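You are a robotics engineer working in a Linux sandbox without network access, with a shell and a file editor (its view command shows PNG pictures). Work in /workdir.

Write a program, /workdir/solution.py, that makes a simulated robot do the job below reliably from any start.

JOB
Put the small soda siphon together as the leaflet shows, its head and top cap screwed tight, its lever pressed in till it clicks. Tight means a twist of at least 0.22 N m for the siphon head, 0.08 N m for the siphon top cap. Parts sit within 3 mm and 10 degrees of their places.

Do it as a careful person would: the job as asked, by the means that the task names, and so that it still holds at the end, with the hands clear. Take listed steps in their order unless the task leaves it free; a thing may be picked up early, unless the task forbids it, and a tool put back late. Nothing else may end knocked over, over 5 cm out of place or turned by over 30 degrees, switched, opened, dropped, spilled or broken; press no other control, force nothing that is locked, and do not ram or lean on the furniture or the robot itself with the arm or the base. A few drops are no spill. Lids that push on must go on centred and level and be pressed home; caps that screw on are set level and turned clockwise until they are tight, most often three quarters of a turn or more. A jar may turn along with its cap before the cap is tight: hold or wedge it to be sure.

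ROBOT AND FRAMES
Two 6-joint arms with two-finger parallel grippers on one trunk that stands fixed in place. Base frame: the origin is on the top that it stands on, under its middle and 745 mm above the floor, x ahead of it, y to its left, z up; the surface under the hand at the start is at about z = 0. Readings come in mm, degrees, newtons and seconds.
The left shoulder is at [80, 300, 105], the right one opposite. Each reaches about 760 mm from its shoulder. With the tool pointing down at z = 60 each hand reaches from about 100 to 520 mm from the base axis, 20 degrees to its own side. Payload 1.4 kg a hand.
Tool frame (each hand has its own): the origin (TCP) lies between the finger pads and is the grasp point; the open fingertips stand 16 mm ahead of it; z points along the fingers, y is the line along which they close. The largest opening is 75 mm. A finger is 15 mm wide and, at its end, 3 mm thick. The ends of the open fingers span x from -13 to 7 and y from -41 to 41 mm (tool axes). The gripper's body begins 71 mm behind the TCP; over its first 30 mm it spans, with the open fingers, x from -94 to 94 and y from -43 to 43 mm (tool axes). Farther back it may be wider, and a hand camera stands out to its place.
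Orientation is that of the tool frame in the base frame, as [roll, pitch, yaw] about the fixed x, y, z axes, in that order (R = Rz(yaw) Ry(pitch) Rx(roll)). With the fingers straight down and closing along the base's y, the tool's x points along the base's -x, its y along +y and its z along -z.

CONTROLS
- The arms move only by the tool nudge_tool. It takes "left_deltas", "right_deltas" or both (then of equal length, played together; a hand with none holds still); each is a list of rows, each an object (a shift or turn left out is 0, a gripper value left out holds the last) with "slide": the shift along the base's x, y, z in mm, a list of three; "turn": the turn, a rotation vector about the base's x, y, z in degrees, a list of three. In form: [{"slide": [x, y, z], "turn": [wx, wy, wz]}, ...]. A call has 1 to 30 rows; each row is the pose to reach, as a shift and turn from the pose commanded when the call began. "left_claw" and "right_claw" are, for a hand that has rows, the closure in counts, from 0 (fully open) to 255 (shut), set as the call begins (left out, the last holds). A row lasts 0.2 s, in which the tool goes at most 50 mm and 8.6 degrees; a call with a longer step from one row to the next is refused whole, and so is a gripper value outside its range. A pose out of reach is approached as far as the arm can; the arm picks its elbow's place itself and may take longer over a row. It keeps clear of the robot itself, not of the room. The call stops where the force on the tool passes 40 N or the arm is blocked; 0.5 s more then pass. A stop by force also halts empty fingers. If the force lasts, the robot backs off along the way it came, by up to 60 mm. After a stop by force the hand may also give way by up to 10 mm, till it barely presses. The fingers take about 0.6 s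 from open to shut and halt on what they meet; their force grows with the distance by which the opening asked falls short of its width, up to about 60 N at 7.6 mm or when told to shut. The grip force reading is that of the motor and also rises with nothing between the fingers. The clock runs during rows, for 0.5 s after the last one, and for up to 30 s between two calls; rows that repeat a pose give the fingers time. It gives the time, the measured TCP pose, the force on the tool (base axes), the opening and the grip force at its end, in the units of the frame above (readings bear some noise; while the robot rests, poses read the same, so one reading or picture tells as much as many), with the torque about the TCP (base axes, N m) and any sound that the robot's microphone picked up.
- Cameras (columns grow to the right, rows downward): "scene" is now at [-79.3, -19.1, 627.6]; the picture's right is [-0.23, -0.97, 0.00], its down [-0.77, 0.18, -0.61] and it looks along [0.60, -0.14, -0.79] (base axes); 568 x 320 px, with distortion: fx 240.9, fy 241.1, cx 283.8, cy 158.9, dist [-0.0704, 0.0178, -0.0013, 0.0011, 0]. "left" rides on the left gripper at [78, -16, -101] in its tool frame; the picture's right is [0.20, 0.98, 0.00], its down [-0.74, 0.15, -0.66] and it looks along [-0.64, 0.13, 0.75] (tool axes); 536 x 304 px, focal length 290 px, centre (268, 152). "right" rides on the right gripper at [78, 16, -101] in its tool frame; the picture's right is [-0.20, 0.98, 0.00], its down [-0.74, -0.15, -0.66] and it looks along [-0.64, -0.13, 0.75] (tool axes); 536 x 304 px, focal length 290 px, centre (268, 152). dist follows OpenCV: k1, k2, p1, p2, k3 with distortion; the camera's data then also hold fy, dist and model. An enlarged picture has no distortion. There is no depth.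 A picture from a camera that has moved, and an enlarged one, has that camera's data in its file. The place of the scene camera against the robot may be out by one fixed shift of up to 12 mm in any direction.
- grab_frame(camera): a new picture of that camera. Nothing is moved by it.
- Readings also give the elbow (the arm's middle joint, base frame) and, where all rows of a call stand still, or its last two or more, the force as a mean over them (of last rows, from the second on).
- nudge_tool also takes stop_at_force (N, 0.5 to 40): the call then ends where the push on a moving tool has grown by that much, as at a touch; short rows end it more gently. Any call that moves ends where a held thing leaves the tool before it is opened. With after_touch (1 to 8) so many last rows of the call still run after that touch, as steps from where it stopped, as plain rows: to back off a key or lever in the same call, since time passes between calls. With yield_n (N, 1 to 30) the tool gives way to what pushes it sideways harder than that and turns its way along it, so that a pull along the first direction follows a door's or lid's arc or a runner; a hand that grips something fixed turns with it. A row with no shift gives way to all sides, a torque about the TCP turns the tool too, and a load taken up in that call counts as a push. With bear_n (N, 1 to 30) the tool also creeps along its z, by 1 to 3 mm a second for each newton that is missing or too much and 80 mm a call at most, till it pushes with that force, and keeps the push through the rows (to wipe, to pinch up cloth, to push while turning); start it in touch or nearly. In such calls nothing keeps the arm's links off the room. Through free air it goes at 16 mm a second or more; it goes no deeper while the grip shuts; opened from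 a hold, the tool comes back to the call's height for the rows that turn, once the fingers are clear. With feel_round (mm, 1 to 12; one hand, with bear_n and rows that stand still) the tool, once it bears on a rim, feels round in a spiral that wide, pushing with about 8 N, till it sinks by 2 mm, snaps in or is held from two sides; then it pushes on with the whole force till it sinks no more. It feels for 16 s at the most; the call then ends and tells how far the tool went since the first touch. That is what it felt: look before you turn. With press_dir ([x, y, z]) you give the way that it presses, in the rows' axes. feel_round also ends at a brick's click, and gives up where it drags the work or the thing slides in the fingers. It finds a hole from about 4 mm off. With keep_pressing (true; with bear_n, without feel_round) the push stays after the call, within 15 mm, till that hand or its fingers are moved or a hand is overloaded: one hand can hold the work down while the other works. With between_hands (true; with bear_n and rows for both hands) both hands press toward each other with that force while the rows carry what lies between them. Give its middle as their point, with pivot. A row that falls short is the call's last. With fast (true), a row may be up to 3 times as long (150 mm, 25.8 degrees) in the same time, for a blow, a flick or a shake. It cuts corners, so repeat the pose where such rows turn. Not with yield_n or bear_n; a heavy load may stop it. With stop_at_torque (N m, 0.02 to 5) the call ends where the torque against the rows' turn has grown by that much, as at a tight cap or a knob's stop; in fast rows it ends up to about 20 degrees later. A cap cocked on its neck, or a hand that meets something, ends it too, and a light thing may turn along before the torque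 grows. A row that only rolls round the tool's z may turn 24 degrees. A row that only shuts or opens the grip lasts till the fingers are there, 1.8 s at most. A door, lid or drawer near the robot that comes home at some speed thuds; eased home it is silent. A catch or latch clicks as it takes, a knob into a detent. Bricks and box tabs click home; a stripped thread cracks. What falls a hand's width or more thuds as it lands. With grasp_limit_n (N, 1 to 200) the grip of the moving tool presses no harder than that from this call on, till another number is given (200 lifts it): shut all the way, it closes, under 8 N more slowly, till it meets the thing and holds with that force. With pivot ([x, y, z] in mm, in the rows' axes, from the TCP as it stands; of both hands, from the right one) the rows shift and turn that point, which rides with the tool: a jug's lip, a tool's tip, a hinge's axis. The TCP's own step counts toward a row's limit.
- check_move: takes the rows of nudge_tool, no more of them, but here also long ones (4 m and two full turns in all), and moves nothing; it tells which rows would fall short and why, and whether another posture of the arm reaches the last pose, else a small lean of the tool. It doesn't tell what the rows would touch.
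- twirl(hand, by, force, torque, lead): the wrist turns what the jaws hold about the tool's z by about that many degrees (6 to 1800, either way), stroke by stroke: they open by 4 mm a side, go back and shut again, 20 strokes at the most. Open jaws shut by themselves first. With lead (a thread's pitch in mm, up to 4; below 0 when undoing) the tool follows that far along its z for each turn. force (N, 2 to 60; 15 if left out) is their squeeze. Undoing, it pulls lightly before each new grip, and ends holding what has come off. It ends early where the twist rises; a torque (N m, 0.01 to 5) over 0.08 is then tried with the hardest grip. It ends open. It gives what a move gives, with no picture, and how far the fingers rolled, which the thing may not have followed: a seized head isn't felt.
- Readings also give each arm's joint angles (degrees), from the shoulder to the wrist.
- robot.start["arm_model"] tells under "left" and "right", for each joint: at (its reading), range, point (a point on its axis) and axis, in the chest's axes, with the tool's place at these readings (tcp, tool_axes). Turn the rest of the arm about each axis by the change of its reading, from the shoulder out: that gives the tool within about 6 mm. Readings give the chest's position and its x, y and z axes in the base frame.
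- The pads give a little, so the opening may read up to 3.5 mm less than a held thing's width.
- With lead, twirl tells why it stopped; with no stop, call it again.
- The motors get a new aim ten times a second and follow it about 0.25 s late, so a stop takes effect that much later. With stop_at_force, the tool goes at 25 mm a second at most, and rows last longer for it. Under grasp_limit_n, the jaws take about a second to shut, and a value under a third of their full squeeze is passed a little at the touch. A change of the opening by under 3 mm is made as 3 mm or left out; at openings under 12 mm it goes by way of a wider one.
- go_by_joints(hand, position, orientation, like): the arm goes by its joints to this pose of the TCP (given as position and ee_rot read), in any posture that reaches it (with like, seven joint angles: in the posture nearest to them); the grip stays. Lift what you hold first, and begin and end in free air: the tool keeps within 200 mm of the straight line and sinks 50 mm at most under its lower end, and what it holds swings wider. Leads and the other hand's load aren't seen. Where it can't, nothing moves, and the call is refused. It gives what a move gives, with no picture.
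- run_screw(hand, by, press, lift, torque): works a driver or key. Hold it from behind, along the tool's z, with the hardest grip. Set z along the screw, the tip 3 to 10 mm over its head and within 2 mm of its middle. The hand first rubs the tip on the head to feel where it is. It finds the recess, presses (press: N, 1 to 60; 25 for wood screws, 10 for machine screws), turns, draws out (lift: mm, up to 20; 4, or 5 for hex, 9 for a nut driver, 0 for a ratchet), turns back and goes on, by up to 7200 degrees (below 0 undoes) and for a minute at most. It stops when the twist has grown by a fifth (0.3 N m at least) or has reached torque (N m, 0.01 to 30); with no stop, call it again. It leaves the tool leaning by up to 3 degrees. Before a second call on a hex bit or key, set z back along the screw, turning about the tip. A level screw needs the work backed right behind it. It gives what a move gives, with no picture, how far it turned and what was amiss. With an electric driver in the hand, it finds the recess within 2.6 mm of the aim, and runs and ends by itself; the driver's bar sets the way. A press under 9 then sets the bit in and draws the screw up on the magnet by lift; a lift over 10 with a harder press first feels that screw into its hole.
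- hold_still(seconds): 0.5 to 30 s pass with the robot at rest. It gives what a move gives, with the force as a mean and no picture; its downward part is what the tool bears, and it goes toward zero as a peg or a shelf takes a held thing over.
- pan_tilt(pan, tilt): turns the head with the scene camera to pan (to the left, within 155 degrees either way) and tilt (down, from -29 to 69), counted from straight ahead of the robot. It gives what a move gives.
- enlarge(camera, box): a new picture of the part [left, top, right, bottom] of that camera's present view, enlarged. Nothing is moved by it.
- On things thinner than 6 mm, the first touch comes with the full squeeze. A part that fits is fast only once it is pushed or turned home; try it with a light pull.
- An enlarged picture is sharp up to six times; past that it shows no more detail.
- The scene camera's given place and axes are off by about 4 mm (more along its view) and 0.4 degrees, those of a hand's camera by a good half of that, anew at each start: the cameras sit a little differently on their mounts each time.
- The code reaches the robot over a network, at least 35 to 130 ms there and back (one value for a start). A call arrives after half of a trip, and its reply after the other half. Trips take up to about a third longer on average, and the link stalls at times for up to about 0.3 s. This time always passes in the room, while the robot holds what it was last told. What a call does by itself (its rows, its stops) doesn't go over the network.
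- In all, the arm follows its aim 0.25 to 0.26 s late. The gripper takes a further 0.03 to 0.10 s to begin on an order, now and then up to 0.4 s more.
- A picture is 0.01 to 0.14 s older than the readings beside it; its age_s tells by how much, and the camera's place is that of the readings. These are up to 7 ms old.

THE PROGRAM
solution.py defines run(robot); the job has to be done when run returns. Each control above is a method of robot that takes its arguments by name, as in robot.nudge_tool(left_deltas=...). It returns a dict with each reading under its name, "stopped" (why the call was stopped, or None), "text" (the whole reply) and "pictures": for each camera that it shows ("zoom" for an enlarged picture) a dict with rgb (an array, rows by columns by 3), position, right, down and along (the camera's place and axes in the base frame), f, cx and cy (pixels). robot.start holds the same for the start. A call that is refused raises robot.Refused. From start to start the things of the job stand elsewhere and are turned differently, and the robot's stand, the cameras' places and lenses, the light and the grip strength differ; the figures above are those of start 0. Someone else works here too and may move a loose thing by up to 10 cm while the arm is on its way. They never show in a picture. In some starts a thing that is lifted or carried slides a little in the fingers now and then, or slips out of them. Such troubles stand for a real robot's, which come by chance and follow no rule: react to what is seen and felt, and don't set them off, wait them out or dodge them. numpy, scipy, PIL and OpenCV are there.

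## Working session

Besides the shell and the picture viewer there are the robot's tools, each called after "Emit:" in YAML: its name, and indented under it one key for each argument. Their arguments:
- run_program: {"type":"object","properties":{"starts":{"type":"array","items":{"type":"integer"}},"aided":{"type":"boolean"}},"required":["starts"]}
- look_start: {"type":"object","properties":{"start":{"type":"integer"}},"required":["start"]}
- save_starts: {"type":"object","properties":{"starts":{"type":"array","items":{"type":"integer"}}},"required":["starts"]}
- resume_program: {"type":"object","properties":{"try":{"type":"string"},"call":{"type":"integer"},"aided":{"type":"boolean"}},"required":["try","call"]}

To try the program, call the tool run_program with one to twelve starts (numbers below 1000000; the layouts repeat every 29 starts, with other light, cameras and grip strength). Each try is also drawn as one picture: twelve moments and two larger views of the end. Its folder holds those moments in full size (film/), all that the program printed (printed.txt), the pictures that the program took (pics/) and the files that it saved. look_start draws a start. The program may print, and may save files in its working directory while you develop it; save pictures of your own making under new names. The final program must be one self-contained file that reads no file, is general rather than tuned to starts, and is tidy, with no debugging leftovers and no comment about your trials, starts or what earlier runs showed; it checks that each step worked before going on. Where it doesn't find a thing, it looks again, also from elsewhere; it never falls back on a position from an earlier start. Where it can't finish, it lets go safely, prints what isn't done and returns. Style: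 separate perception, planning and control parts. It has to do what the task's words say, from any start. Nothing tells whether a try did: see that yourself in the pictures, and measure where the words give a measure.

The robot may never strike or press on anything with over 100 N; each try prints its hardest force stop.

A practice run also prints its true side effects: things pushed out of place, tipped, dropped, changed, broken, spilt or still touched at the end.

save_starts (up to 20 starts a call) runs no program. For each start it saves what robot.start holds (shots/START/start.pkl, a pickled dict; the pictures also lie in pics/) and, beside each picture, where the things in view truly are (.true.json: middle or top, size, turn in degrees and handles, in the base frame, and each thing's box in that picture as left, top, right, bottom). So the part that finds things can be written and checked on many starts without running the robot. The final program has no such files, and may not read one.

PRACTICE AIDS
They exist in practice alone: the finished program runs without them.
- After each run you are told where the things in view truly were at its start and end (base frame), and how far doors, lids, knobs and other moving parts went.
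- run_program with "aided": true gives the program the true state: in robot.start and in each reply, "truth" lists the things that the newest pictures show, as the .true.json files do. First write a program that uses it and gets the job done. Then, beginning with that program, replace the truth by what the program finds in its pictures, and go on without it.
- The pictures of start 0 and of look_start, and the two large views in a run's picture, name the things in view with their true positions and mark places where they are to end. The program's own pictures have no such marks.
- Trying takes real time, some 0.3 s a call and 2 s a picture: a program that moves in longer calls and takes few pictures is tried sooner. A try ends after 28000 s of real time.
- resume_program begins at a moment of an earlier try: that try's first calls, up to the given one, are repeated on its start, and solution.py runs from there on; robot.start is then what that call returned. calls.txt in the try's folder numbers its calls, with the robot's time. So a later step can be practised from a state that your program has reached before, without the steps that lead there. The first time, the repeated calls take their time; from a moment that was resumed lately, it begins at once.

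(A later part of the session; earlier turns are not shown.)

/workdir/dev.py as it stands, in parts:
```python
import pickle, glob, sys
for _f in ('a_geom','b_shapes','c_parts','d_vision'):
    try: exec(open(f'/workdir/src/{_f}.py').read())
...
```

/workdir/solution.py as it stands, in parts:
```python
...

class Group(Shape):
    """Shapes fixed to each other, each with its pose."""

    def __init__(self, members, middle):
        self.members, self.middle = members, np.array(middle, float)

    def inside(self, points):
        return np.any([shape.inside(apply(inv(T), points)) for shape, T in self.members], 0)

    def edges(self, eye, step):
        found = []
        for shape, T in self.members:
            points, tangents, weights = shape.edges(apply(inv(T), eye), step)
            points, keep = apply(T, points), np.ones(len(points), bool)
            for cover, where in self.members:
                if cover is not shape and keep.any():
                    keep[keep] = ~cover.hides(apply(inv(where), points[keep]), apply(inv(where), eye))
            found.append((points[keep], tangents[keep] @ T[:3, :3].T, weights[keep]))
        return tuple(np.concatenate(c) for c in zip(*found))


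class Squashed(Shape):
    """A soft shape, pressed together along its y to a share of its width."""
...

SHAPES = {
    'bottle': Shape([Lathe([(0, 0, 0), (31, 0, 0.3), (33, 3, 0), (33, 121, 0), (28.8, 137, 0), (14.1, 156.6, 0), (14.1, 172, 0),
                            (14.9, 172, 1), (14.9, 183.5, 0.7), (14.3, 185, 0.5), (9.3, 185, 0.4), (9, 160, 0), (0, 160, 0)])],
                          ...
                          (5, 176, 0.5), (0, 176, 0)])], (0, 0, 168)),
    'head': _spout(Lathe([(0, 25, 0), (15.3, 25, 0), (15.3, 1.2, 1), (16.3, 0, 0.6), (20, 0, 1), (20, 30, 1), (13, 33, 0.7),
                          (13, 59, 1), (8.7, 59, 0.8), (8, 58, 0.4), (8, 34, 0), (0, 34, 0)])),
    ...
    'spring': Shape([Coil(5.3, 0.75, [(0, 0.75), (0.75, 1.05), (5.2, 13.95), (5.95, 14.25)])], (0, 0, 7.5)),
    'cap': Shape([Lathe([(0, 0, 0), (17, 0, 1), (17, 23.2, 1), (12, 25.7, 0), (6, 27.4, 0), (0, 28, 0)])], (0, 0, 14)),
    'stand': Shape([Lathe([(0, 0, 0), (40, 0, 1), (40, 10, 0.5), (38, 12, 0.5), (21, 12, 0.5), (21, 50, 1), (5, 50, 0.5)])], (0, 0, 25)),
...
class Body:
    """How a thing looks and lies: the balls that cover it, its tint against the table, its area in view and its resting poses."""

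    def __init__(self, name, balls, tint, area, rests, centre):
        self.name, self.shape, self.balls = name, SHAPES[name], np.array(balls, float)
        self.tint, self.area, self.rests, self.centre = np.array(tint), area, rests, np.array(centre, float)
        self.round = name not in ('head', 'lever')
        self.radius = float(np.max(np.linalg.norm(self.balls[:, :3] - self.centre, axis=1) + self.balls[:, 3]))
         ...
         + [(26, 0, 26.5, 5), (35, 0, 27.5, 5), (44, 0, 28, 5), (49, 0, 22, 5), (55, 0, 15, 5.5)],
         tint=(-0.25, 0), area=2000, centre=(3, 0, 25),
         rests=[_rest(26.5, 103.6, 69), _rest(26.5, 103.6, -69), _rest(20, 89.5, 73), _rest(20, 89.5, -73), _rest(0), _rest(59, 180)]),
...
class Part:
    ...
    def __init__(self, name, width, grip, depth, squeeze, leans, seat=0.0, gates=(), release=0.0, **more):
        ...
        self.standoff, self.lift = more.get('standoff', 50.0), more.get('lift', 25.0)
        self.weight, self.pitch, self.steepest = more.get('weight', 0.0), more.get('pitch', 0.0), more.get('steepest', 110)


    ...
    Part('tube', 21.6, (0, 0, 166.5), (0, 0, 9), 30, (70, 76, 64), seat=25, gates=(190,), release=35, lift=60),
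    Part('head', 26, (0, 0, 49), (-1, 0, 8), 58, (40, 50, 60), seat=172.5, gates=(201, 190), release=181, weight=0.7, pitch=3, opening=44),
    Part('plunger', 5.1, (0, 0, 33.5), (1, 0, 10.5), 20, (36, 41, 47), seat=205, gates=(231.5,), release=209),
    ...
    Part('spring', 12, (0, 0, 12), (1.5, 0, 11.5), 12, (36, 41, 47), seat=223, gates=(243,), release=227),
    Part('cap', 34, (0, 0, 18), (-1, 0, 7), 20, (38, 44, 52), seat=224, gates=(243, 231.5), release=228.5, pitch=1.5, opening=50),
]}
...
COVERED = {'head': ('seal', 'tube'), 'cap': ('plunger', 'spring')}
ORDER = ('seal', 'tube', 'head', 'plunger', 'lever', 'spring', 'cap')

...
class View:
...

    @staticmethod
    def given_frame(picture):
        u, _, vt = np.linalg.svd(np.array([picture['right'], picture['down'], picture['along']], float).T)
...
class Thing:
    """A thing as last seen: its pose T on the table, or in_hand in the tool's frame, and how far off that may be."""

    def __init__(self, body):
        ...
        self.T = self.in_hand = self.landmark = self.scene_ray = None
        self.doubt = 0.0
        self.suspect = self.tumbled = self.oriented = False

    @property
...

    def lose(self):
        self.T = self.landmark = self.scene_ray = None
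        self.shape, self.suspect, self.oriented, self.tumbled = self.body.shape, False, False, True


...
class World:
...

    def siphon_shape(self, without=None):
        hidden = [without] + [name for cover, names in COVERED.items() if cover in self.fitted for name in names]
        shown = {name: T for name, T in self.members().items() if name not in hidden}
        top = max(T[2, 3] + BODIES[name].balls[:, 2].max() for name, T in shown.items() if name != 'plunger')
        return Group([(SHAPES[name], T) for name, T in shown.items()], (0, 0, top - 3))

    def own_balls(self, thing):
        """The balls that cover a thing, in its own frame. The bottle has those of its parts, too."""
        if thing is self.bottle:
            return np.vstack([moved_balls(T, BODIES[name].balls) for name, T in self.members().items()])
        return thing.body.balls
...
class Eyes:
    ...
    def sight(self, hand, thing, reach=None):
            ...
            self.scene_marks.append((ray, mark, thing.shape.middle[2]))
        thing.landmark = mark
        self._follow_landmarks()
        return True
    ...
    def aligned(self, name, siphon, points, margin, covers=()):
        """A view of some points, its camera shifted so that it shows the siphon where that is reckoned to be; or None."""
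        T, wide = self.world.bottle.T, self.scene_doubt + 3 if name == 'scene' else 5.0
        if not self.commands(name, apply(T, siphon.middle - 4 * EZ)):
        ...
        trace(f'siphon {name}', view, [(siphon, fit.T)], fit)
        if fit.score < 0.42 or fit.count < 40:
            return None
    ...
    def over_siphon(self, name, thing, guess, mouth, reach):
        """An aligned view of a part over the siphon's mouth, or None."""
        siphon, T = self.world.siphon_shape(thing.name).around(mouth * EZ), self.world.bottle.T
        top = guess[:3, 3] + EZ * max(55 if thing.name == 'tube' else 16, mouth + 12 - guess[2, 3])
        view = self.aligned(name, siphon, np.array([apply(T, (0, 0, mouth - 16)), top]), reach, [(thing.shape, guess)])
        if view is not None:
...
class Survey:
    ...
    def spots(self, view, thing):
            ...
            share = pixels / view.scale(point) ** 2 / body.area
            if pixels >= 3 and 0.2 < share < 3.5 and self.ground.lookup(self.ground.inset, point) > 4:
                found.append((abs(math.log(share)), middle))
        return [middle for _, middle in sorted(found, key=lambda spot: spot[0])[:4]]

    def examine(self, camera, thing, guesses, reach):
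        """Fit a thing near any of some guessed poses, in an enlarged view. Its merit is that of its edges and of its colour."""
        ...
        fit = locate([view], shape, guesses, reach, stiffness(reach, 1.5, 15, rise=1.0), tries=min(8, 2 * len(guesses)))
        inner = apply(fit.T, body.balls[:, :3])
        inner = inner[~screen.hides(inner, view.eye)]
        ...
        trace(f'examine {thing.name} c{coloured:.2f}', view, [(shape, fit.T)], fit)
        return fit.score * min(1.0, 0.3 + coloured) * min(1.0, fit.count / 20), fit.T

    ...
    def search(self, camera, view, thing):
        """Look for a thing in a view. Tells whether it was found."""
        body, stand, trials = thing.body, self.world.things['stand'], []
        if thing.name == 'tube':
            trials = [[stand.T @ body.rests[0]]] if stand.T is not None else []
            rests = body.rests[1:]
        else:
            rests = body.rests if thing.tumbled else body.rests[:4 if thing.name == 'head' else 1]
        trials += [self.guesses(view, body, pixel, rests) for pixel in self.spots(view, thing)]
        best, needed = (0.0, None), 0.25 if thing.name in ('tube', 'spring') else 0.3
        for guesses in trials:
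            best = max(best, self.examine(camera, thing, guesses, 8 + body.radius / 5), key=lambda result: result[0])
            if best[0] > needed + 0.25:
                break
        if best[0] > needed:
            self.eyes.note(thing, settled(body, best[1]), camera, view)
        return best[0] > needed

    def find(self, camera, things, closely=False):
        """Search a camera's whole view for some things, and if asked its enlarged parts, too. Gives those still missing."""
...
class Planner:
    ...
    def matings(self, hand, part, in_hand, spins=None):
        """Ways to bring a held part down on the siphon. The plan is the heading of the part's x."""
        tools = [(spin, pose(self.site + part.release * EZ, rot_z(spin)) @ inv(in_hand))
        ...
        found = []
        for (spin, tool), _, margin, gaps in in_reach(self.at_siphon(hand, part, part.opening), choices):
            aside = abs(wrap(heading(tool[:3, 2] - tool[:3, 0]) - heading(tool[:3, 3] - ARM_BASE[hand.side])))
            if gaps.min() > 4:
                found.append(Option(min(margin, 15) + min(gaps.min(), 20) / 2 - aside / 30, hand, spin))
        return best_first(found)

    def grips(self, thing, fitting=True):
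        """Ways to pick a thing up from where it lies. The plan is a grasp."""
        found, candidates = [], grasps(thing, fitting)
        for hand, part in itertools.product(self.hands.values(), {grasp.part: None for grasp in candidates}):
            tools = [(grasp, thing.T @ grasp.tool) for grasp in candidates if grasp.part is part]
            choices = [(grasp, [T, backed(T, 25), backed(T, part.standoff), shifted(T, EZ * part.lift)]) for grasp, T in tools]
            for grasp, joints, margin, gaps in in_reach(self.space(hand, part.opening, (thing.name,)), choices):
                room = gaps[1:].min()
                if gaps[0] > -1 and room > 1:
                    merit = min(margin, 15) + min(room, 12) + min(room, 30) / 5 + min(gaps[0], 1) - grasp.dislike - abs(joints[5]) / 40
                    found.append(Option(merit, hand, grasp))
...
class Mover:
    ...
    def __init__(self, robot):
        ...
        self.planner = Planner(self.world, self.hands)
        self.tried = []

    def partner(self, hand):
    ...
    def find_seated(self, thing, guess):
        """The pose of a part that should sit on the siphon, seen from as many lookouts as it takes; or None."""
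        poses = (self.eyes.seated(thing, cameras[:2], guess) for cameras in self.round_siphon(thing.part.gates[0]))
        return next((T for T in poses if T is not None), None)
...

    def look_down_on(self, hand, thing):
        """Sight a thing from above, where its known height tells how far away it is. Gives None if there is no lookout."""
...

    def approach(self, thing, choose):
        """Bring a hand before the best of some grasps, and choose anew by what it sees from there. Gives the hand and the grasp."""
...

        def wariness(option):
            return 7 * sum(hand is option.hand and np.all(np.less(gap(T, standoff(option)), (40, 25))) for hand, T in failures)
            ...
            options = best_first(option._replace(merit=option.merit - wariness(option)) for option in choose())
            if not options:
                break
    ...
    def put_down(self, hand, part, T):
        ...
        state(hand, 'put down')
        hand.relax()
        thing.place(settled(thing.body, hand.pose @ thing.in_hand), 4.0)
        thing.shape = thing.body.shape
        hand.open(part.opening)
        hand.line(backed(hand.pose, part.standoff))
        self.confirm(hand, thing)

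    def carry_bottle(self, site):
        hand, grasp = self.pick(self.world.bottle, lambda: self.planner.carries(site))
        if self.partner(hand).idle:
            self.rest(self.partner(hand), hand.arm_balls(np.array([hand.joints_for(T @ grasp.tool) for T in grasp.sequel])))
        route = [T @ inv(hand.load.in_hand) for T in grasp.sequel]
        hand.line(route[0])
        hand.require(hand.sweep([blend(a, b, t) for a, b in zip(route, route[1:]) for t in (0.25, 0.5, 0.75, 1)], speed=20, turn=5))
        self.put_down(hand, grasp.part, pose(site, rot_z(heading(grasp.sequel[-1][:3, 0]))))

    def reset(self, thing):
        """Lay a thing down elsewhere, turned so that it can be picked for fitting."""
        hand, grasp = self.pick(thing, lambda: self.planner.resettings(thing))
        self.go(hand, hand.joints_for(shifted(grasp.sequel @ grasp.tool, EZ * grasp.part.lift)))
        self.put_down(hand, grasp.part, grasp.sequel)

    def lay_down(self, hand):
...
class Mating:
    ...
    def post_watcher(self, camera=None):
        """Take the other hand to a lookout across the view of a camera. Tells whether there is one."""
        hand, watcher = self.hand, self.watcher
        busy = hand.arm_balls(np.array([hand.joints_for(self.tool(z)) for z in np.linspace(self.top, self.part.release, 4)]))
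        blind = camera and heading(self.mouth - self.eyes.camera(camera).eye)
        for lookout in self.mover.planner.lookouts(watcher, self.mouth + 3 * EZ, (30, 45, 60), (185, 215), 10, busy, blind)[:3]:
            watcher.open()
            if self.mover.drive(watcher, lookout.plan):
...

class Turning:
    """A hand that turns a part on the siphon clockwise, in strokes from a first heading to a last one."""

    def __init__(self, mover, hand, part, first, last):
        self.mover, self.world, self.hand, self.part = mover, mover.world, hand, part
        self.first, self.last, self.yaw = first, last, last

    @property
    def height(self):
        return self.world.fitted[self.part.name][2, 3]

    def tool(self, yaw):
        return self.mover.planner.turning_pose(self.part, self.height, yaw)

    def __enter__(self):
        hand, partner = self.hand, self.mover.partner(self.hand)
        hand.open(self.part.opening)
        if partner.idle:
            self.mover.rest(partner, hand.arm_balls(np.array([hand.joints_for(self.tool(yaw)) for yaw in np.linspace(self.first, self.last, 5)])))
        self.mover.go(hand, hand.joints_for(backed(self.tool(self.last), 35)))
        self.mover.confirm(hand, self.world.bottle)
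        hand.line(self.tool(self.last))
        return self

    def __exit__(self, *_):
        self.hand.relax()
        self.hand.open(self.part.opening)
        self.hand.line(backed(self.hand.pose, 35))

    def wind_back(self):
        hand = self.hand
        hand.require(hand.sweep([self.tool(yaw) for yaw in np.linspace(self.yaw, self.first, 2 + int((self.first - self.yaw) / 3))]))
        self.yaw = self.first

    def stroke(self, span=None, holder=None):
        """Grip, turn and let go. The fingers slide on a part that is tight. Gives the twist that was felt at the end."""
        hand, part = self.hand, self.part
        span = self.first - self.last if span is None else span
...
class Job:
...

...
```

```bash
cd /workdir && cp -r src bak/src_052 && cat > e1.py <<'E'
from ed import *
# shapes
cut('b_shapes', 'class Group(Shape):', 'class Squashed', '''class Group(Shape):
    """Shapes fixed to each other, each with its pose. Those that are mere covers hide edges, but have none."""

    def __init__(self, members, covers, middle):
        self.members, self.covers, self.middle = members, members + covers, np.array(middle, float)

    def inside(self, points):
        return np.any([shape.inside(apply(inv(T), points)) for shape, T in self.covers], 0)

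    def edges(self, eye, step):
        found = []
        for shape, T in self.members:
            points, tangents, weights = shape.edges(apply(inv(T), eye), step)
            points, keep = apply(T, points), np.ones(len(points), bool)
            for cover, where in self.covers:
                if cover is not shape and keep.any():
                    keep[keep] = ~cover.hides(apply(inv(where), points[keep]), apply(inv(where), eye))
            found.append((points[keep], tangents[keep] @ T[:3, :3].T, weights[keep]))
        return tuple(np.concatenate(c) for c in zip(*found))


''')
sub('c_parts', '''SHAPES = {
''', '''_HUB = Lathe([(0, 25, 0), (15.3, 25, 0), (15.3, 1.2, 1), (16.3, 0, 0.6), (20, 0, 1), (20, 30, 1), (13, 33, 0.7),
              (13, 59, 1), (8.7, 59, 0.8), (8, 58, 0.4), (8, 34, 0), (0, 34, 0)])
SHAPES = {
''')
cut('c_parts', "    'head': _spout(Lathe(", "    'spout'", '''    'head': _spout(_HUB),
    'hub': Shape([_HUB], (0, 0, 35)),
''')
sub('c_parts', "    'cap': Shape([Lathe([(0, 0, 0), (17, 0, 1)", "    'spring hull': Shape([Lathe([(0, 0, 0), (6, 0, 0), (6, 15, 0), (0, 15, 0)])], (0, 0, 7.5)),\n    'cap': Shape([Lathe([(0, 0, 0), (17, 0, 1)")
sub('c_parts', "Part('cap', 34, (0, 0, 18)", "Part('cap', 34, (0, 0, 21)")
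sub('c_parts', "pitch=1.5, opening=50)", "pitch=1.5, firm=0.19, opening=50)")
sub('c_parts', "pitch=3, opening=44)", "pitch=3, firm=0.25, opening=44)")
sub('c_parts', "        self.weight, self.pitch, self.steepest = more.get('weight', 0.0), more.get('pitch', 0.0), more.get('steepest', 110)\n",
 "        self.weight, self.steepest = more.get('weight', 0.0), more.get('steepest', 110)\n        self.pitch, self.firm = more.get('pitch', 0.0), more.get('firm', 0.0)\n")
sub('c_parts', "ORDER = (", "WITH_PLAY = {'lever': 'lever', 'spring': 'spring hull'}\nORDER = (")
sub('c_parts', "    def __init__(self, name, balls, tint, area, rests, centre):", "    def __init__(self, name, balls, tint, area, rests, centre, usual=1):")
sub('c_parts', "        self.round = name not in", "        self.usual, self.unusual = rests[:usual], rests[usual:]\n        self.round = name not in")
sub('c_parts', "area=2000, centre=(3, 0, 25),", "area=2000, centre=(3, 0, 25), usual=4,")
sub('c_parts', "its area in view and its resting poses.", "its area in view and its resting poses,\n    the usual ones first.")
# scene
sub('f_scene', '''    """A thing as last seen: its pose T on the table, or in_hand in the tool's frame, and how far off that may be."""''',
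 '''    """A thing as last seen: its pose T on the table, or in_hand in the tool's frame, and how far off that may be.
    It is dim while a find awaits a close look, suspect if it may be gone, and tumbled if it may lie any way up."""''')
sub('f_scene', '''        self.doubt = 0.0
        self.suspect = self.tumbled = self.oriented = False
''', '''        self.doubt, self.decoys = 0.0, []
        self.dim = self.suspect = self.tumbled = self.oriented = False
''')
sub('f_scene', '''    def lose(self):
''', '''    def lose(self):
        if self.dim and self.T is not None:
            self.decoys.append(self.centre)
''')
cut('f_scene', "    def siphon_shape(self, without=None):", "    def own_balls", '''    def siphon_shape(self, without=None):
        """The siphon as it looks now, with only those edges whose places are certain."""
        hidden = [without] + [name for cover, names in COVERED.items() if cover in self.fitted for name in names]
        shown = {name: T for name, T in self.members().items() if name not in hidden}
        covers = [(SHAPES[hull], shown.pop(name)) for name, hull in WITH_PLAY.items() if name in shown]
        members = [(SHAPES['hub' if name == 'head' and not self.bottle.oriented else name], T) for name, T in shown.items()]
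        top = max(T[2, 3] + BODIES[name].balls[:, 2].max() for name, T in shown.items() if name != 'plunger')
        return Group(members, covers, (0, 0, top - 3))

''')
# sight
sub('f_sight', "        thing.landmark = mark\n", "        thing.landmark, thing.dim, thing.tumbled = mark, False, False\n")
sub('f_sight', "self.scene_doubt + 3 if name == 'scene' else 5.0", "self.scene_doubt + 3 if name == 'scene' else 4.0 + self.world.bottle.doubt")
sub('f_sight', "        if fit.score < 0.42 or fit.count < 40:", "        if fit.count < 40 or fit.count * (fit.score - 0.32) < 5:")
sub('f_sight', '''        siphon, T = self.world.siphon_shape(thing.name).around(mouth * EZ), self.world.bottle.T
''', '''        siphon, T = self.world.siphon_shape(thing.name), self.world.bottle.T
        low = apply(T, (0, 0, min(mouth, siphon.middle[2] + 3) - 20))
''')
sub('f_sight', "view = self.aligned(name, siphon, np.array([apply(T, (0, 0, mouth - 16)), top]), reach, [(thing.shape, guess)])", "view = self.aligned(name, siphon.around(mouth * EZ), np.array([low, top]), reach, [(thing.shape, guess)])")
# survey
sub('f_survey', '''            if pixels >= 3 and 0.2 < share < 3.5 and self.ground.lookup(self.ground.inset, point) > 4:
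''', '''            near = min(norm((point - base)[:2]) for base in ARM_BASE.values()) < 720
            if near and pixels >= 3 and 0.2 < share < 3.5 and self.ground.lookup(self.ground.inset, point) > 4:
''')
cut('f_survey', "    def examine(self", "        inner = apply(fit.T", '''    def examine(self, camera, thing, usual, unusual=()):
        """Fit a thing near any of some guessed poses, in an enlarged view. Its merit is that of its edges and of its colour."""
        body, reach = thing.body, 8 + thing.body.radius / 5
        shape = self.world.siphon_shape().around(body.centre) if thing is self.world.bottle else body.shape.around(body.centre)
        balls = self.world.own_balls(thing)
        view = self.eyes.picture(camera, np.vstack([corners_of(moved_balls(T, balls)) for T in [*usual, *unusual]]), reach)
        screen = Balls(self.in_the_way(thing))
        view.covers = [(screen, np.eye(4))]
        fits = [locate([view], shape, guesses, reach, stiffness(reach, 1.5, 15, rise=1.0), tries=min(8, 2 * len(guesses)))
                for guesses in (usual, unusual) if guesses]
        fit = fits[-1] if fits[-1].score > fits[0].score + 0.06 else fits[0]
''')
sub('f_survey', "        return fit.score * min(1.0, 0.3 + coloured) * min(1.0, fit.count / 20), fit.T",
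 "        trust = 0.6 if any(norm(apply(fit.T, body.centre) - decoy) < 30 for decoy in thing.decoys) else 1.0\n        return fit.score * min(1.0, 0.3 + coloured) * min(1.0, fit.count / 20) * trust, fit.T")
cut('f_survey', "        body, stand, trials = thing.body", "    def find(self", '''        body, stand, trials = thing.body, self.world.things['stand'], []
        kinds = [body.usual, body.unusual] if thing.tumbled else [body.usual]
        if thing.name == 'tube':
            kinds, trials = [body.unusual], [[[stand.T @ body.usual[0]]]] if stand.T is not None else []
        trials += [[self.guesses(view, body, pixel, rests) for rests in kinds] for pixel in self.spots(view, thing)]
        best, needed = (0.0, None), 0.25 if thing.name in ('tube', 'spring') else 0.3
        for guesses in trials:
            best = max(best, self.examine(camera, thing, *guesses), key=lambda result: result[0])
            if best[0] > needed + 0.25:
                break
        if best[0] > needed:
            self.eyes.note(thing, settled(body, best[1]), camera, view)
            thing.dim = bool(body.unusual) and (thing.tumbled or best[0] < needed + 0.22)
        return best[0] > needed

''')
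# planner
cut('h_plan', "        for (spin, tool), _, margin, gaps in in_reach(self.at_siphon", "    def grips(self", '''        for (spin, tool), _, margin, gaps in in_reach(self.at_siphon(hand, part, part.opening), choices):
            aside = abs(wrap(heading(tool[:3, 2] - tool[:3, 0]) - heading(tool[:3, 3] - ARM_BASE[hand.side])))
            if gaps.min() > 4:
                found.append(Option(min(margin, 15) + min(gaps.min(), 20) / 2 - aside / 30, hand, (spin, tool)))
        return list(itertools.dropwhile(lambda option: not self.posts(hand, part, option.plan[1]), best_first(found)))

    def posts(self, hand, part, tool, blind=None):
        """Lookouts from which the other hand can watch a hand bring a part down till its tool is at a pose."""
        joints = np.array([hand.model.joints_for(shifted(tool, EZ * z)) for z in np.linspace(0, part.gates[0] - part.release + 14, 4)])
        centres, radii = arm_balls(hand.model, joints, hand_balls(hand.side, part.width))
        busy = np.c_[centres.reshape(-1, 3), np.tile(radii, len(centres))]
        watcher, point = self.hands[other(hand.side)], self.site + EZ * (part.gates[0] + 3)
        return (self.lookouts(watcher, point, (30, 45, 60), (185, 215), 10, busy, blind)
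                or self.lookouts(watcher, point, (30, 45, 60), (260,), 10, busy, blind))

''')
sub('h_plan', "The plan is the heading of the part's x.", "The plan is the heading of the part's x and the tool's pose.")
# mating
cut('n_siphon', "        hand, watcher = self.hand, self.watcher\n        busy", "            watcher.open()", '''        watcher, blind = self.watcher, camera and heading(self.mouth - self.eyes.camera(camera).eye)
        for lookout in self.mover.planner.posts(self.hand, self.part, self.tool(self.part.release), blind)[:3]:
''')
cut('n_siphon', "class Turning:", None, '''class Turning:
    """A hand that turns a part on the siphon clockwise, in strokes from a first heading to a last one.
    With a holder on the bottle that screws the part down; without one, the whole siphon turns."""

    def __init__(self, mover, hand, part, first, last, holder=None):
        self.mover, self.world, self.hand, self.part, self.holder = mover, mover.world, hand, part, holder
        self.first, self.last, self.yaw = first, last, last

    @property
    def height(self):
        return self.world.fitted[self.part.name][2, 3]

    @property
    def twist(self):
        """The twist between the two hands: the mean of three rough readings."""
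        return (self.hand.torque[2] - self.hand.effort(twisting=True)[3] - self.holder.torque[2]) / 3

    def tool(self, yaw):
        return self.mover.planner.turning_pose(self.part, self.height, yaw)

    def __enter__(self):
        hand, partner = self.hand, self.mover.partner(self.hand)
        hand.open(self.part.opening)
        if partner.idle:
            self.mover.rest(partner, hand.arm_balls(np.array([hand.joints_for(self.tool(yaw)) for yaw in np.linspace(self.first, self.last, 5)])))
        self.mover.go(hand, hand.joints_for(backed(self.tool(self.last), 35)))
        self.mover.confirm(hand, self.world.bottle)
        if self.holder:
            self.mover.take_hold(self.holder)
        hand.line(self.tool(self.last))
        return self

    def __exit__(self, *_):
        self.hand.relax()
        self.hand.open(self.part.opening)
        self.hand.line(backed(self.hand.pose, 35))

    def wind_back(self):
        hand = self.hand
        hand.require(hand.sweep([self.tool(yaw) for yaw in np.linspace(self.yaw, self.first, 2 + int((self.first - self.yaw) / 3))]))
        self.yaw = self.first

    def stroke(self, span):
        """Grip, turn bit by bit and let go. Tells whether the part was so firm that the fingers slid on it."""
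        hand, part, bottle = self.hand, self.part, self.world.bottle
        hand.reach(self.tool(self.first), part.depth, across=1.0, rise=1.5)
        if abs(hand.close(part.squeeze) - part.width + 1.5) > 2.7:
            raise Trouble(f'the grip on the {part.name} failed')
        start, centre, firm = hand.pose, apply(hand.pose, part.depth), False
        drop = min(part.pitch / 360, max(0.0, self.height - part.seat) / span) if self.holder else 0.0
        bottle.landmark, bottle.oriented = None, bottle.oriented and part.name != 'head'
        hand.exert(-1.5, part.depth)
        twists = []
        for turns in np.array_split(np.linspace(0, span, 2 + int(span / 2))[1:], math.ceil(span / 37) if self.holder else 1):
            hand.require(hand.sweep([shifted(turned(start, rot_z(-turn), centre), -EZ * drop * turn) for turn in turns], turn=5.0))
            firm = self.holder is not None and self.twist > part.firm
            if self.holder: twists.append((self.twist, hand.torque[2], -hand.effort(twisting=True)[3], -self.holder.torque[2]))
            if firm:
                break
        turn = -rotvec(hand.pose[:3, :3] @ start[:3, :3].T)[2]
        print(f'stroke {part.name} h {self.height:.1f} turn {turn:.0f}', np.array(twists).ravel(), f'w {hand.opening}', bottle.T[:2, 3])
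        hand.relax()
        hand.open(part.opening)
        self.yaw = self.first - turn
        self.world.fitted[part.name] = shifted(self.world.fitted[part.name], -EZ * drop * turn)
        if part.name == 'head' and not firm:
            bottle.T = bottle.T @ pose(rotation=rot_z(-turn))
        if self.holder:
            self.mover.follow_hold(self.holder)
        return firm

    def tighten(self):
        """Screw on till the fingers have slid in three strokes running. Tells whether it came to that."""
        span, firm = self.first - self.last, 0
        for _ in range(5 + math.ceil(360 / span * (1.2 + (self.height - self.part.seat) / self.part.pitch))):
            self.wind_back()
            firm = firm + 1 if self.stroke(span) else 0
            if firm == 3:
                return True
        return False
''')
# moves
sub('m_moves', "self.round_siphon(thing.part.gates[0]))", "self.round_siphon(max(guess[2, 3], 170) - 5))")
cut('m_moves', "    def look_down_on(self", "    def approach(self", '''    def look_down_on(self, thing, hands):
        """Bring the camera of a free hand over a thing, where its known height tells how far away it is. Gives the hand, or None."""
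        point = apply(thing.T, thing.shape.middle)
        lookouts = [option for hand in hands if hand.load is None for option in self.planner.lookouts(hand, point, (0, 12, 24, 33), (210, 260), 25)]
        for _, hand, joints in best_first(lookouts)[:1]:
            hand.open()
            self.go(hand, joints)
            if thing.name == 'tube' and self.world.things['stand'].T is not None:
                self.eyes.glance(hand, self.world.things['stand'])
            return hand
        return None

    def wariness(self, hand, T):
        """How much less a tool pose is worth because the hand has been near it before in this step of the job."""
        return 7 * sum(hand is earlier and np.all(np.less(gap(T, there), (40, 25))) for earlier, there in self.tried)

''')
cut('m_moves', "        def wariness(option):", "            if not options:", '''        hand = self.look_down_on(thing, [option.hand for option in choose()[:1]])
        if hand is not None:
            self.confirm(hand, thing)
        hand, visits = None, []
        for _ in range(4):
            options = best_first(option._replace(merit=option.merit - self.wariness(option.hand, standoff(option))) for option in choose())
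''')
cut('m_moves', "    def approach(self", "    @staticmethod\n    def grip(", '''    def approach(self, thing, choose, visits):
        """Bring a hand before the best of some grasps, and choose anew by what it sees from there. Gives the hand and the grasp."""
        def standoff(option):
            return backed(thing.T @ option.plan.tool, option.plan.part.standoff)

        hand = self.look_down_on(thing, [option.hand for option in choose()[:1]])
        if hand is not None:
            self.confirm(hand, thing)
        for _ in range(4):
            options = best_first(option._replace(merit=option.merit - self.wariness(option.hand, standoff(option))) for option in choose())
            if not options:
                break
            for option in options if visits else ():
                if option.hand is hand and option.merit > options[0].merit - 6 and np.all(np.less(gap(hand.pose, standoff(option)), (28, 20))):
                    return hand, option.plan
            merit, hand, grasp = options[0]
            print('approach', thing.name, hand.side, len(options), f'merit {merit:.0f} lean {grasp.lean}', hand.model.joints_for(thing.T @ grasp.tool))
            visits.append((hand, standoff(options[0])))
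            hand.open(grasp.part.opening)
            self.go(hand, hand.joints_for(standoff(options[0])))
            self.confirm(hand, thing)
            reach = Balls(moved_balls(thing.T @ grasp.tool, hand.balls()))
            for neighbour in self.world.loose():
                balls = self.world.balls_of(neighbour)
                if 2 < neighbour.doubt and (reach.distance(balls[:, :3]) - balls[:, 3]).min() < neighbour.doubt + 2:
                    self.eyes.glance(hand, neighbour)
        thing.suspect = thing.dim
        raise Trouble(f'there is no way to grip the {thing.name}')

    def pick(self, thing, choose):
        """Pick a thing up from the table by one of the grasps that choose offers. Gives the hand and the grasp."""
        visits = []
        try:
            hand, grasp = self.approach(thing, choose, visits)
        finally:
            self.tried += visits
        part = grasp.part
        hand.open(part.opening)
        try:
            hand.line(backed(thing.T @ grasp.tool, part.standoff - 26))
            self.confirm(hand, thing, 5)
            hand.reach(thing.T @ grasp.tool, part.depth, across=0.7, rise=0.7, speed=8)
            state(hand, 'at grasp')
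            self.grip(hand, thing, part)
        except Trouble:
            thing.suspect, thing.landmark = True, None
            hand.open(part.opening)
            hand.line(backed(hand.pose, part.standoff))
            raise
        hand.line(shifted(hand.pose, EZ * part.lift), speed=8)
        state(hand, 'lifted')
        self.check_load(hand)
        return hand, grasp

''')
cut('m_moves', "            hand.relax()\n            state(hand, 'holding')", None, '''            hand.relax()
            state(hand, 'holding')
            bottle.landmark = None
            self.take_hold(hand)
            try:
                yield
            finally:
                hand.relax()
                self.follow_hold(hand)
        finally:
            bottle.landmark, bottle.doubt = None, 4.0
            hand.open()
            hand.line(backed(hand.pose, 60))

    def take_hold(self, hand):
        """Take down which point of a hand that holds the bottle is on the bottle's axis."""
        self.held_at = apply(inv(hand.pose), self.planner.site + EZ * hand.pose[2, 3])

    def follow_hold(self, hand):
        """A holding arm gives way. Take down where it has the bottle now."""
        self.world.bottle.T = pose(apply(hand.pose, self.held_at) * (1, 1, 0), self.world.bottle.T[:3, :3])
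''')
sub('m_moves', "        self.tried = []\n", "        self.tried, self.held_at = [], None\n")
# job
sub('p_job', "            self.steps.pop(0)\n", "            self.steps.pop(0)\n            self.mover.tried = []\n")
sub('p_job', "        self.hunt(self.missing())\n", "        self.hunt(list(self.world.things.values()))\n")
cut('p_job', "    def hunt(self, things):", "    def check_table", '''    def viewpoints(self):
        """Cameras to search with, each brought into place when its turn comes, and whether to search closely."""
        for camera in ('scene',) + SIDES:
            yield camera, False
        for hand in self.hands.values():
            self.mover.rest(hand)
        yield 'scene', True
        for point in self.survey.hiding_places():
            lookouts = [option for hand in self.hands.values() if hand.load is None
                        for option in self.planner.lookouts(hand, point, (-15, 0, 15, 30), (300, 370), 30)]
            for _, hand, joints in best_first(lookouts)[:1]:
                hand.open()
                self.mover.go(hand, joints)
                yield hand.side, False

    def make_sure(self, thing):
        """Take a close look at a thing that has been found only dimly. Tells whether its place is known after that."""
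        hand = self.mover.look_down_on(thing, self.hands.values()) if thing.T is not None and thing.dim else None
        if hand is not None:
            if thing.tumbled:
                self.survey.find(hand.side, [thing])
            if not self.eyes.sight(hand, thing):
                thing.lose()
        return thing.T is not None

    def hunt(self, things):
        """Search for things from more and more places. Gives those that are still missing."""
        things = [thing for thing in things if not self.make_sure(thing)]
        for camera, closely in self.viewpoints() if things else ():
            self.survey.find(camera, things, closely)
            things = [thing for thing in things if not self.make_sure(thing)]
            if not things:
                break
        return things

''')
cut('p_job', "        matings = self.planner.matings(hand, thing.part", "        mating.present()", '''        matings = self.planner.matings(hand, thing.part, thing.in_hand, [self.mover.find_slot()] if thing.name == 'lever' else None)
        matings = best_first(option._replace(merit=option.merit - self.mover.wariness(hand, option.plan[1])) for option in matings)
        if not matings or matings[0].merit < -2:
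            self.set_down_loads()
            self.mover.tried = []
            raise Trouble(f'the {thing.name} cannot be fitted as it is held')
        spin, tool = matings[0].plan
        self.mover.tried.append((hand, tool))
        mating = Mating(self.mover, hand, spin)
''')
sub('p_job', "if not self.hunt([thing]) and any(self.mover.look_down_on(hand, thing) for hand in self.hands.values()):", "if not self.hunt([thing]) and not thing.dim:")
cut('p_job', "        holder, firm, thing = self.mover.partner", "    def clear(self", '''        holder, thing = self.mover.partner(hand), self.world.things[part.name]
        with self.mover.holding(holder, hold), Turning(self.mover, hand, part, first, last, holder) as turning:
            firm = turning.tighten()
        if part.name == 'head':
            self.mover.find_slot()
        T = self.mover.find_seated(thing, self.world.bottle.T @ self.world.fitted[part.name])
        if T is None:
            raise Trouble(f'the {part.name} cannot be seen on the siphon')
        print('screwed', T[:3, 3], heading(T[:3, 0]))
        self.world.fit(thing, T)
        if not firm or T[2, 3] > part.seat + 2.2:
            raise Trouble(f'the {part.name} is not tight')
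        self.world.fit(thing, pose(rotation=T[:3, :3]))

''')
E
python3 e1.py && sh build.sh && python3 -m pyflakes solution.py 2>/dev/null | head; grep -n "Group(" src/*.py; time python3 pl.py 2>&1 | tail -22
```

```text
src/b_shapes.py:159:class Group(Shape):
src/f_scene.py:151:        return Group(members, covers, (0, 0, top - 3))
0 [325.  61.] [325.  61.] 0 1.4s carry False      seal 45l26 tube 46r70 head 39r96 [30l100] plunger 45r41 lever 42l36 spring 45r41 cap 46l38 [28l90]
1 [357.  46.] [357.  46.] -17 11.4s carry False      seal 45r32 tube 46l70 head NONE(grips 25) reset (86, 40, 144) 1.4s [30l100] plunger 45l36 lever 26l36 spring 46l36 cap 43l38 [28l90]
2 [212.  22.] [212.  22.] -3 1.2s carry False      seal 43l26 tube 46r70 head 34r-64 [27l80] plunger 46l36 lever 45r36 spring 46r36 cap 46r38 [27l75]
3 [ 120. -130.] [260. -40.] -2 2.7s carry (44, 'left', 20)      seal 45r26 tube 46r70 head 43l80 [28r90] plunger 41l47 lever 45r36 spring 46r36 cap 45r38 [28r85]
4 [382.  95.] [320.   0.] 0 2.3s carry (43, 'right', 20)      seal 42r32 tube 46r70 head 43l88 [30l100] plunger 43r41 lever 46l36 spring 46r36 cap 46r38 [28l90]
5 [167.   4.] [260. -40.] -2 2.4s carry (44, 'left', 19)      seal 45r26 tube 46l70 head 37l104 [28r90] plunger 42l41 spring 46l36 cap 46l38 [28r85]
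6 [ 152. -117.] [240. -80.] -13 13.6s carry (43, 'left', 19)      seal 44r26 tube 46l70 head 41l104 [17l70] plunger 45l41 lever 42l36 spring 44l41 cap 45l38 [17l65]
7 [236.  10.] [236.  10.] -54 12.1s carry False      seal 45l26 tube 46l70 head 44l80 [26r80] plunger 45r36 lever NONE(grips 0) reset [] 0.0s spring 46r36 cap 46l38 [27l75]
8 [291. 107.] [291. 107.] -15 12.1s carry False      seal 44l26 tube 46l70 head NONE(grips 14) reset (80, 40, -88) 2.4s [28l90] plunger 45l36 lever 44l36 spring 46l36 cap 46l38 [27l80]
9 [ 392. -177.] [260.  40.] -2 2.2s carry (42, 'left', 19)      seal 46l26 tube 46l70 head 38l-56 [28l90] plunger 45r36 lever 45r36 spring 46r36 cap 46l38 [28l85]
39 [135. -71.] [300.   0.] 0 2.5s carry (43, 'left', 20)      seal 43r32 tube 46r70 head 41l104 [30l100] plunger 45l36 lever 46l36 spring 46r36 cap 46r38 [28l90]
40 [437. 327.] [240. -20.] -1 3.9s carry (39, 'left', 20)      seal 43l32 tube 46l70 head 37r-64 [29r95] plunger 33l36 lever 41l36 spring 43l36 cap 44r38 [28r85]
41 [259. 373.] [320. -40.] 0 2.6s carry (37, 'left', 64)      seal 43l32 tube 46l70 head 39l-64 [30r100] plunger 45r36 lever 43l41 cap 46l38 [28r90]
42 [ 364. -237.] [340. -40.] 0 1.9s carry (44, 'left', 20)      seal 45l32 tube 46r70 head 40l104 [30r100] plunger 45r36 lever 46l36 spring 46r36 cap 46r38 [28r90]
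43 [405. 279.] [380. -40.] -1 3.3s carry (44, 'left', 20)      seal 45l32 tube 46l70 head 36r104 [29r95] plunger 45r41 lever 31r36 spring 43r41 cap 46r38 [28r85]
44 [468. -14.] [300.  20.] 0 2.1s carry (44, 'right', 20)      seal 44r32 tube 46l70 head 41r104 [30l100] plunger 46l36 lever 44r36 spring 46l36 cap 46r38 [28l90]
45 [322. 183.] [420. -60.] -5 11.5s carry (38, 'right', 64)      seal 44r32 tube 46l70 head 31l104 [28r90] plunger 43r41 lever 30r47 spring 44r41 cap 45r38 [27r80]
46 [230. -59.] [230. -59.] -2 1.2s carry False      seal 44r26 tube 46l70 head 42l80 [28r90] plunger 45l41 lever 36l36 spring 46l36 cap 45l38 [27r80]
47 [461.  81.] [380.  60.] -10 11.0s carry (44, 'right', 20)      seal 44l32 tube 46r70 head 20l104 [30l100] plunger 44l41 lever 42l36 spring 44l41 cap 46l38 [28l90]
48 [407.  27.] [360. 100.] -2 10.9s carry (44, 'right', 20)      seal 45l26 tube 46l70 head 32l-80 [30l100] plunger 44l36 lever 45l36 spring 44l36 cap 46l38 [28l90]
real	2m46.619s
user	5m21.290s
sys	0m1.323s
```

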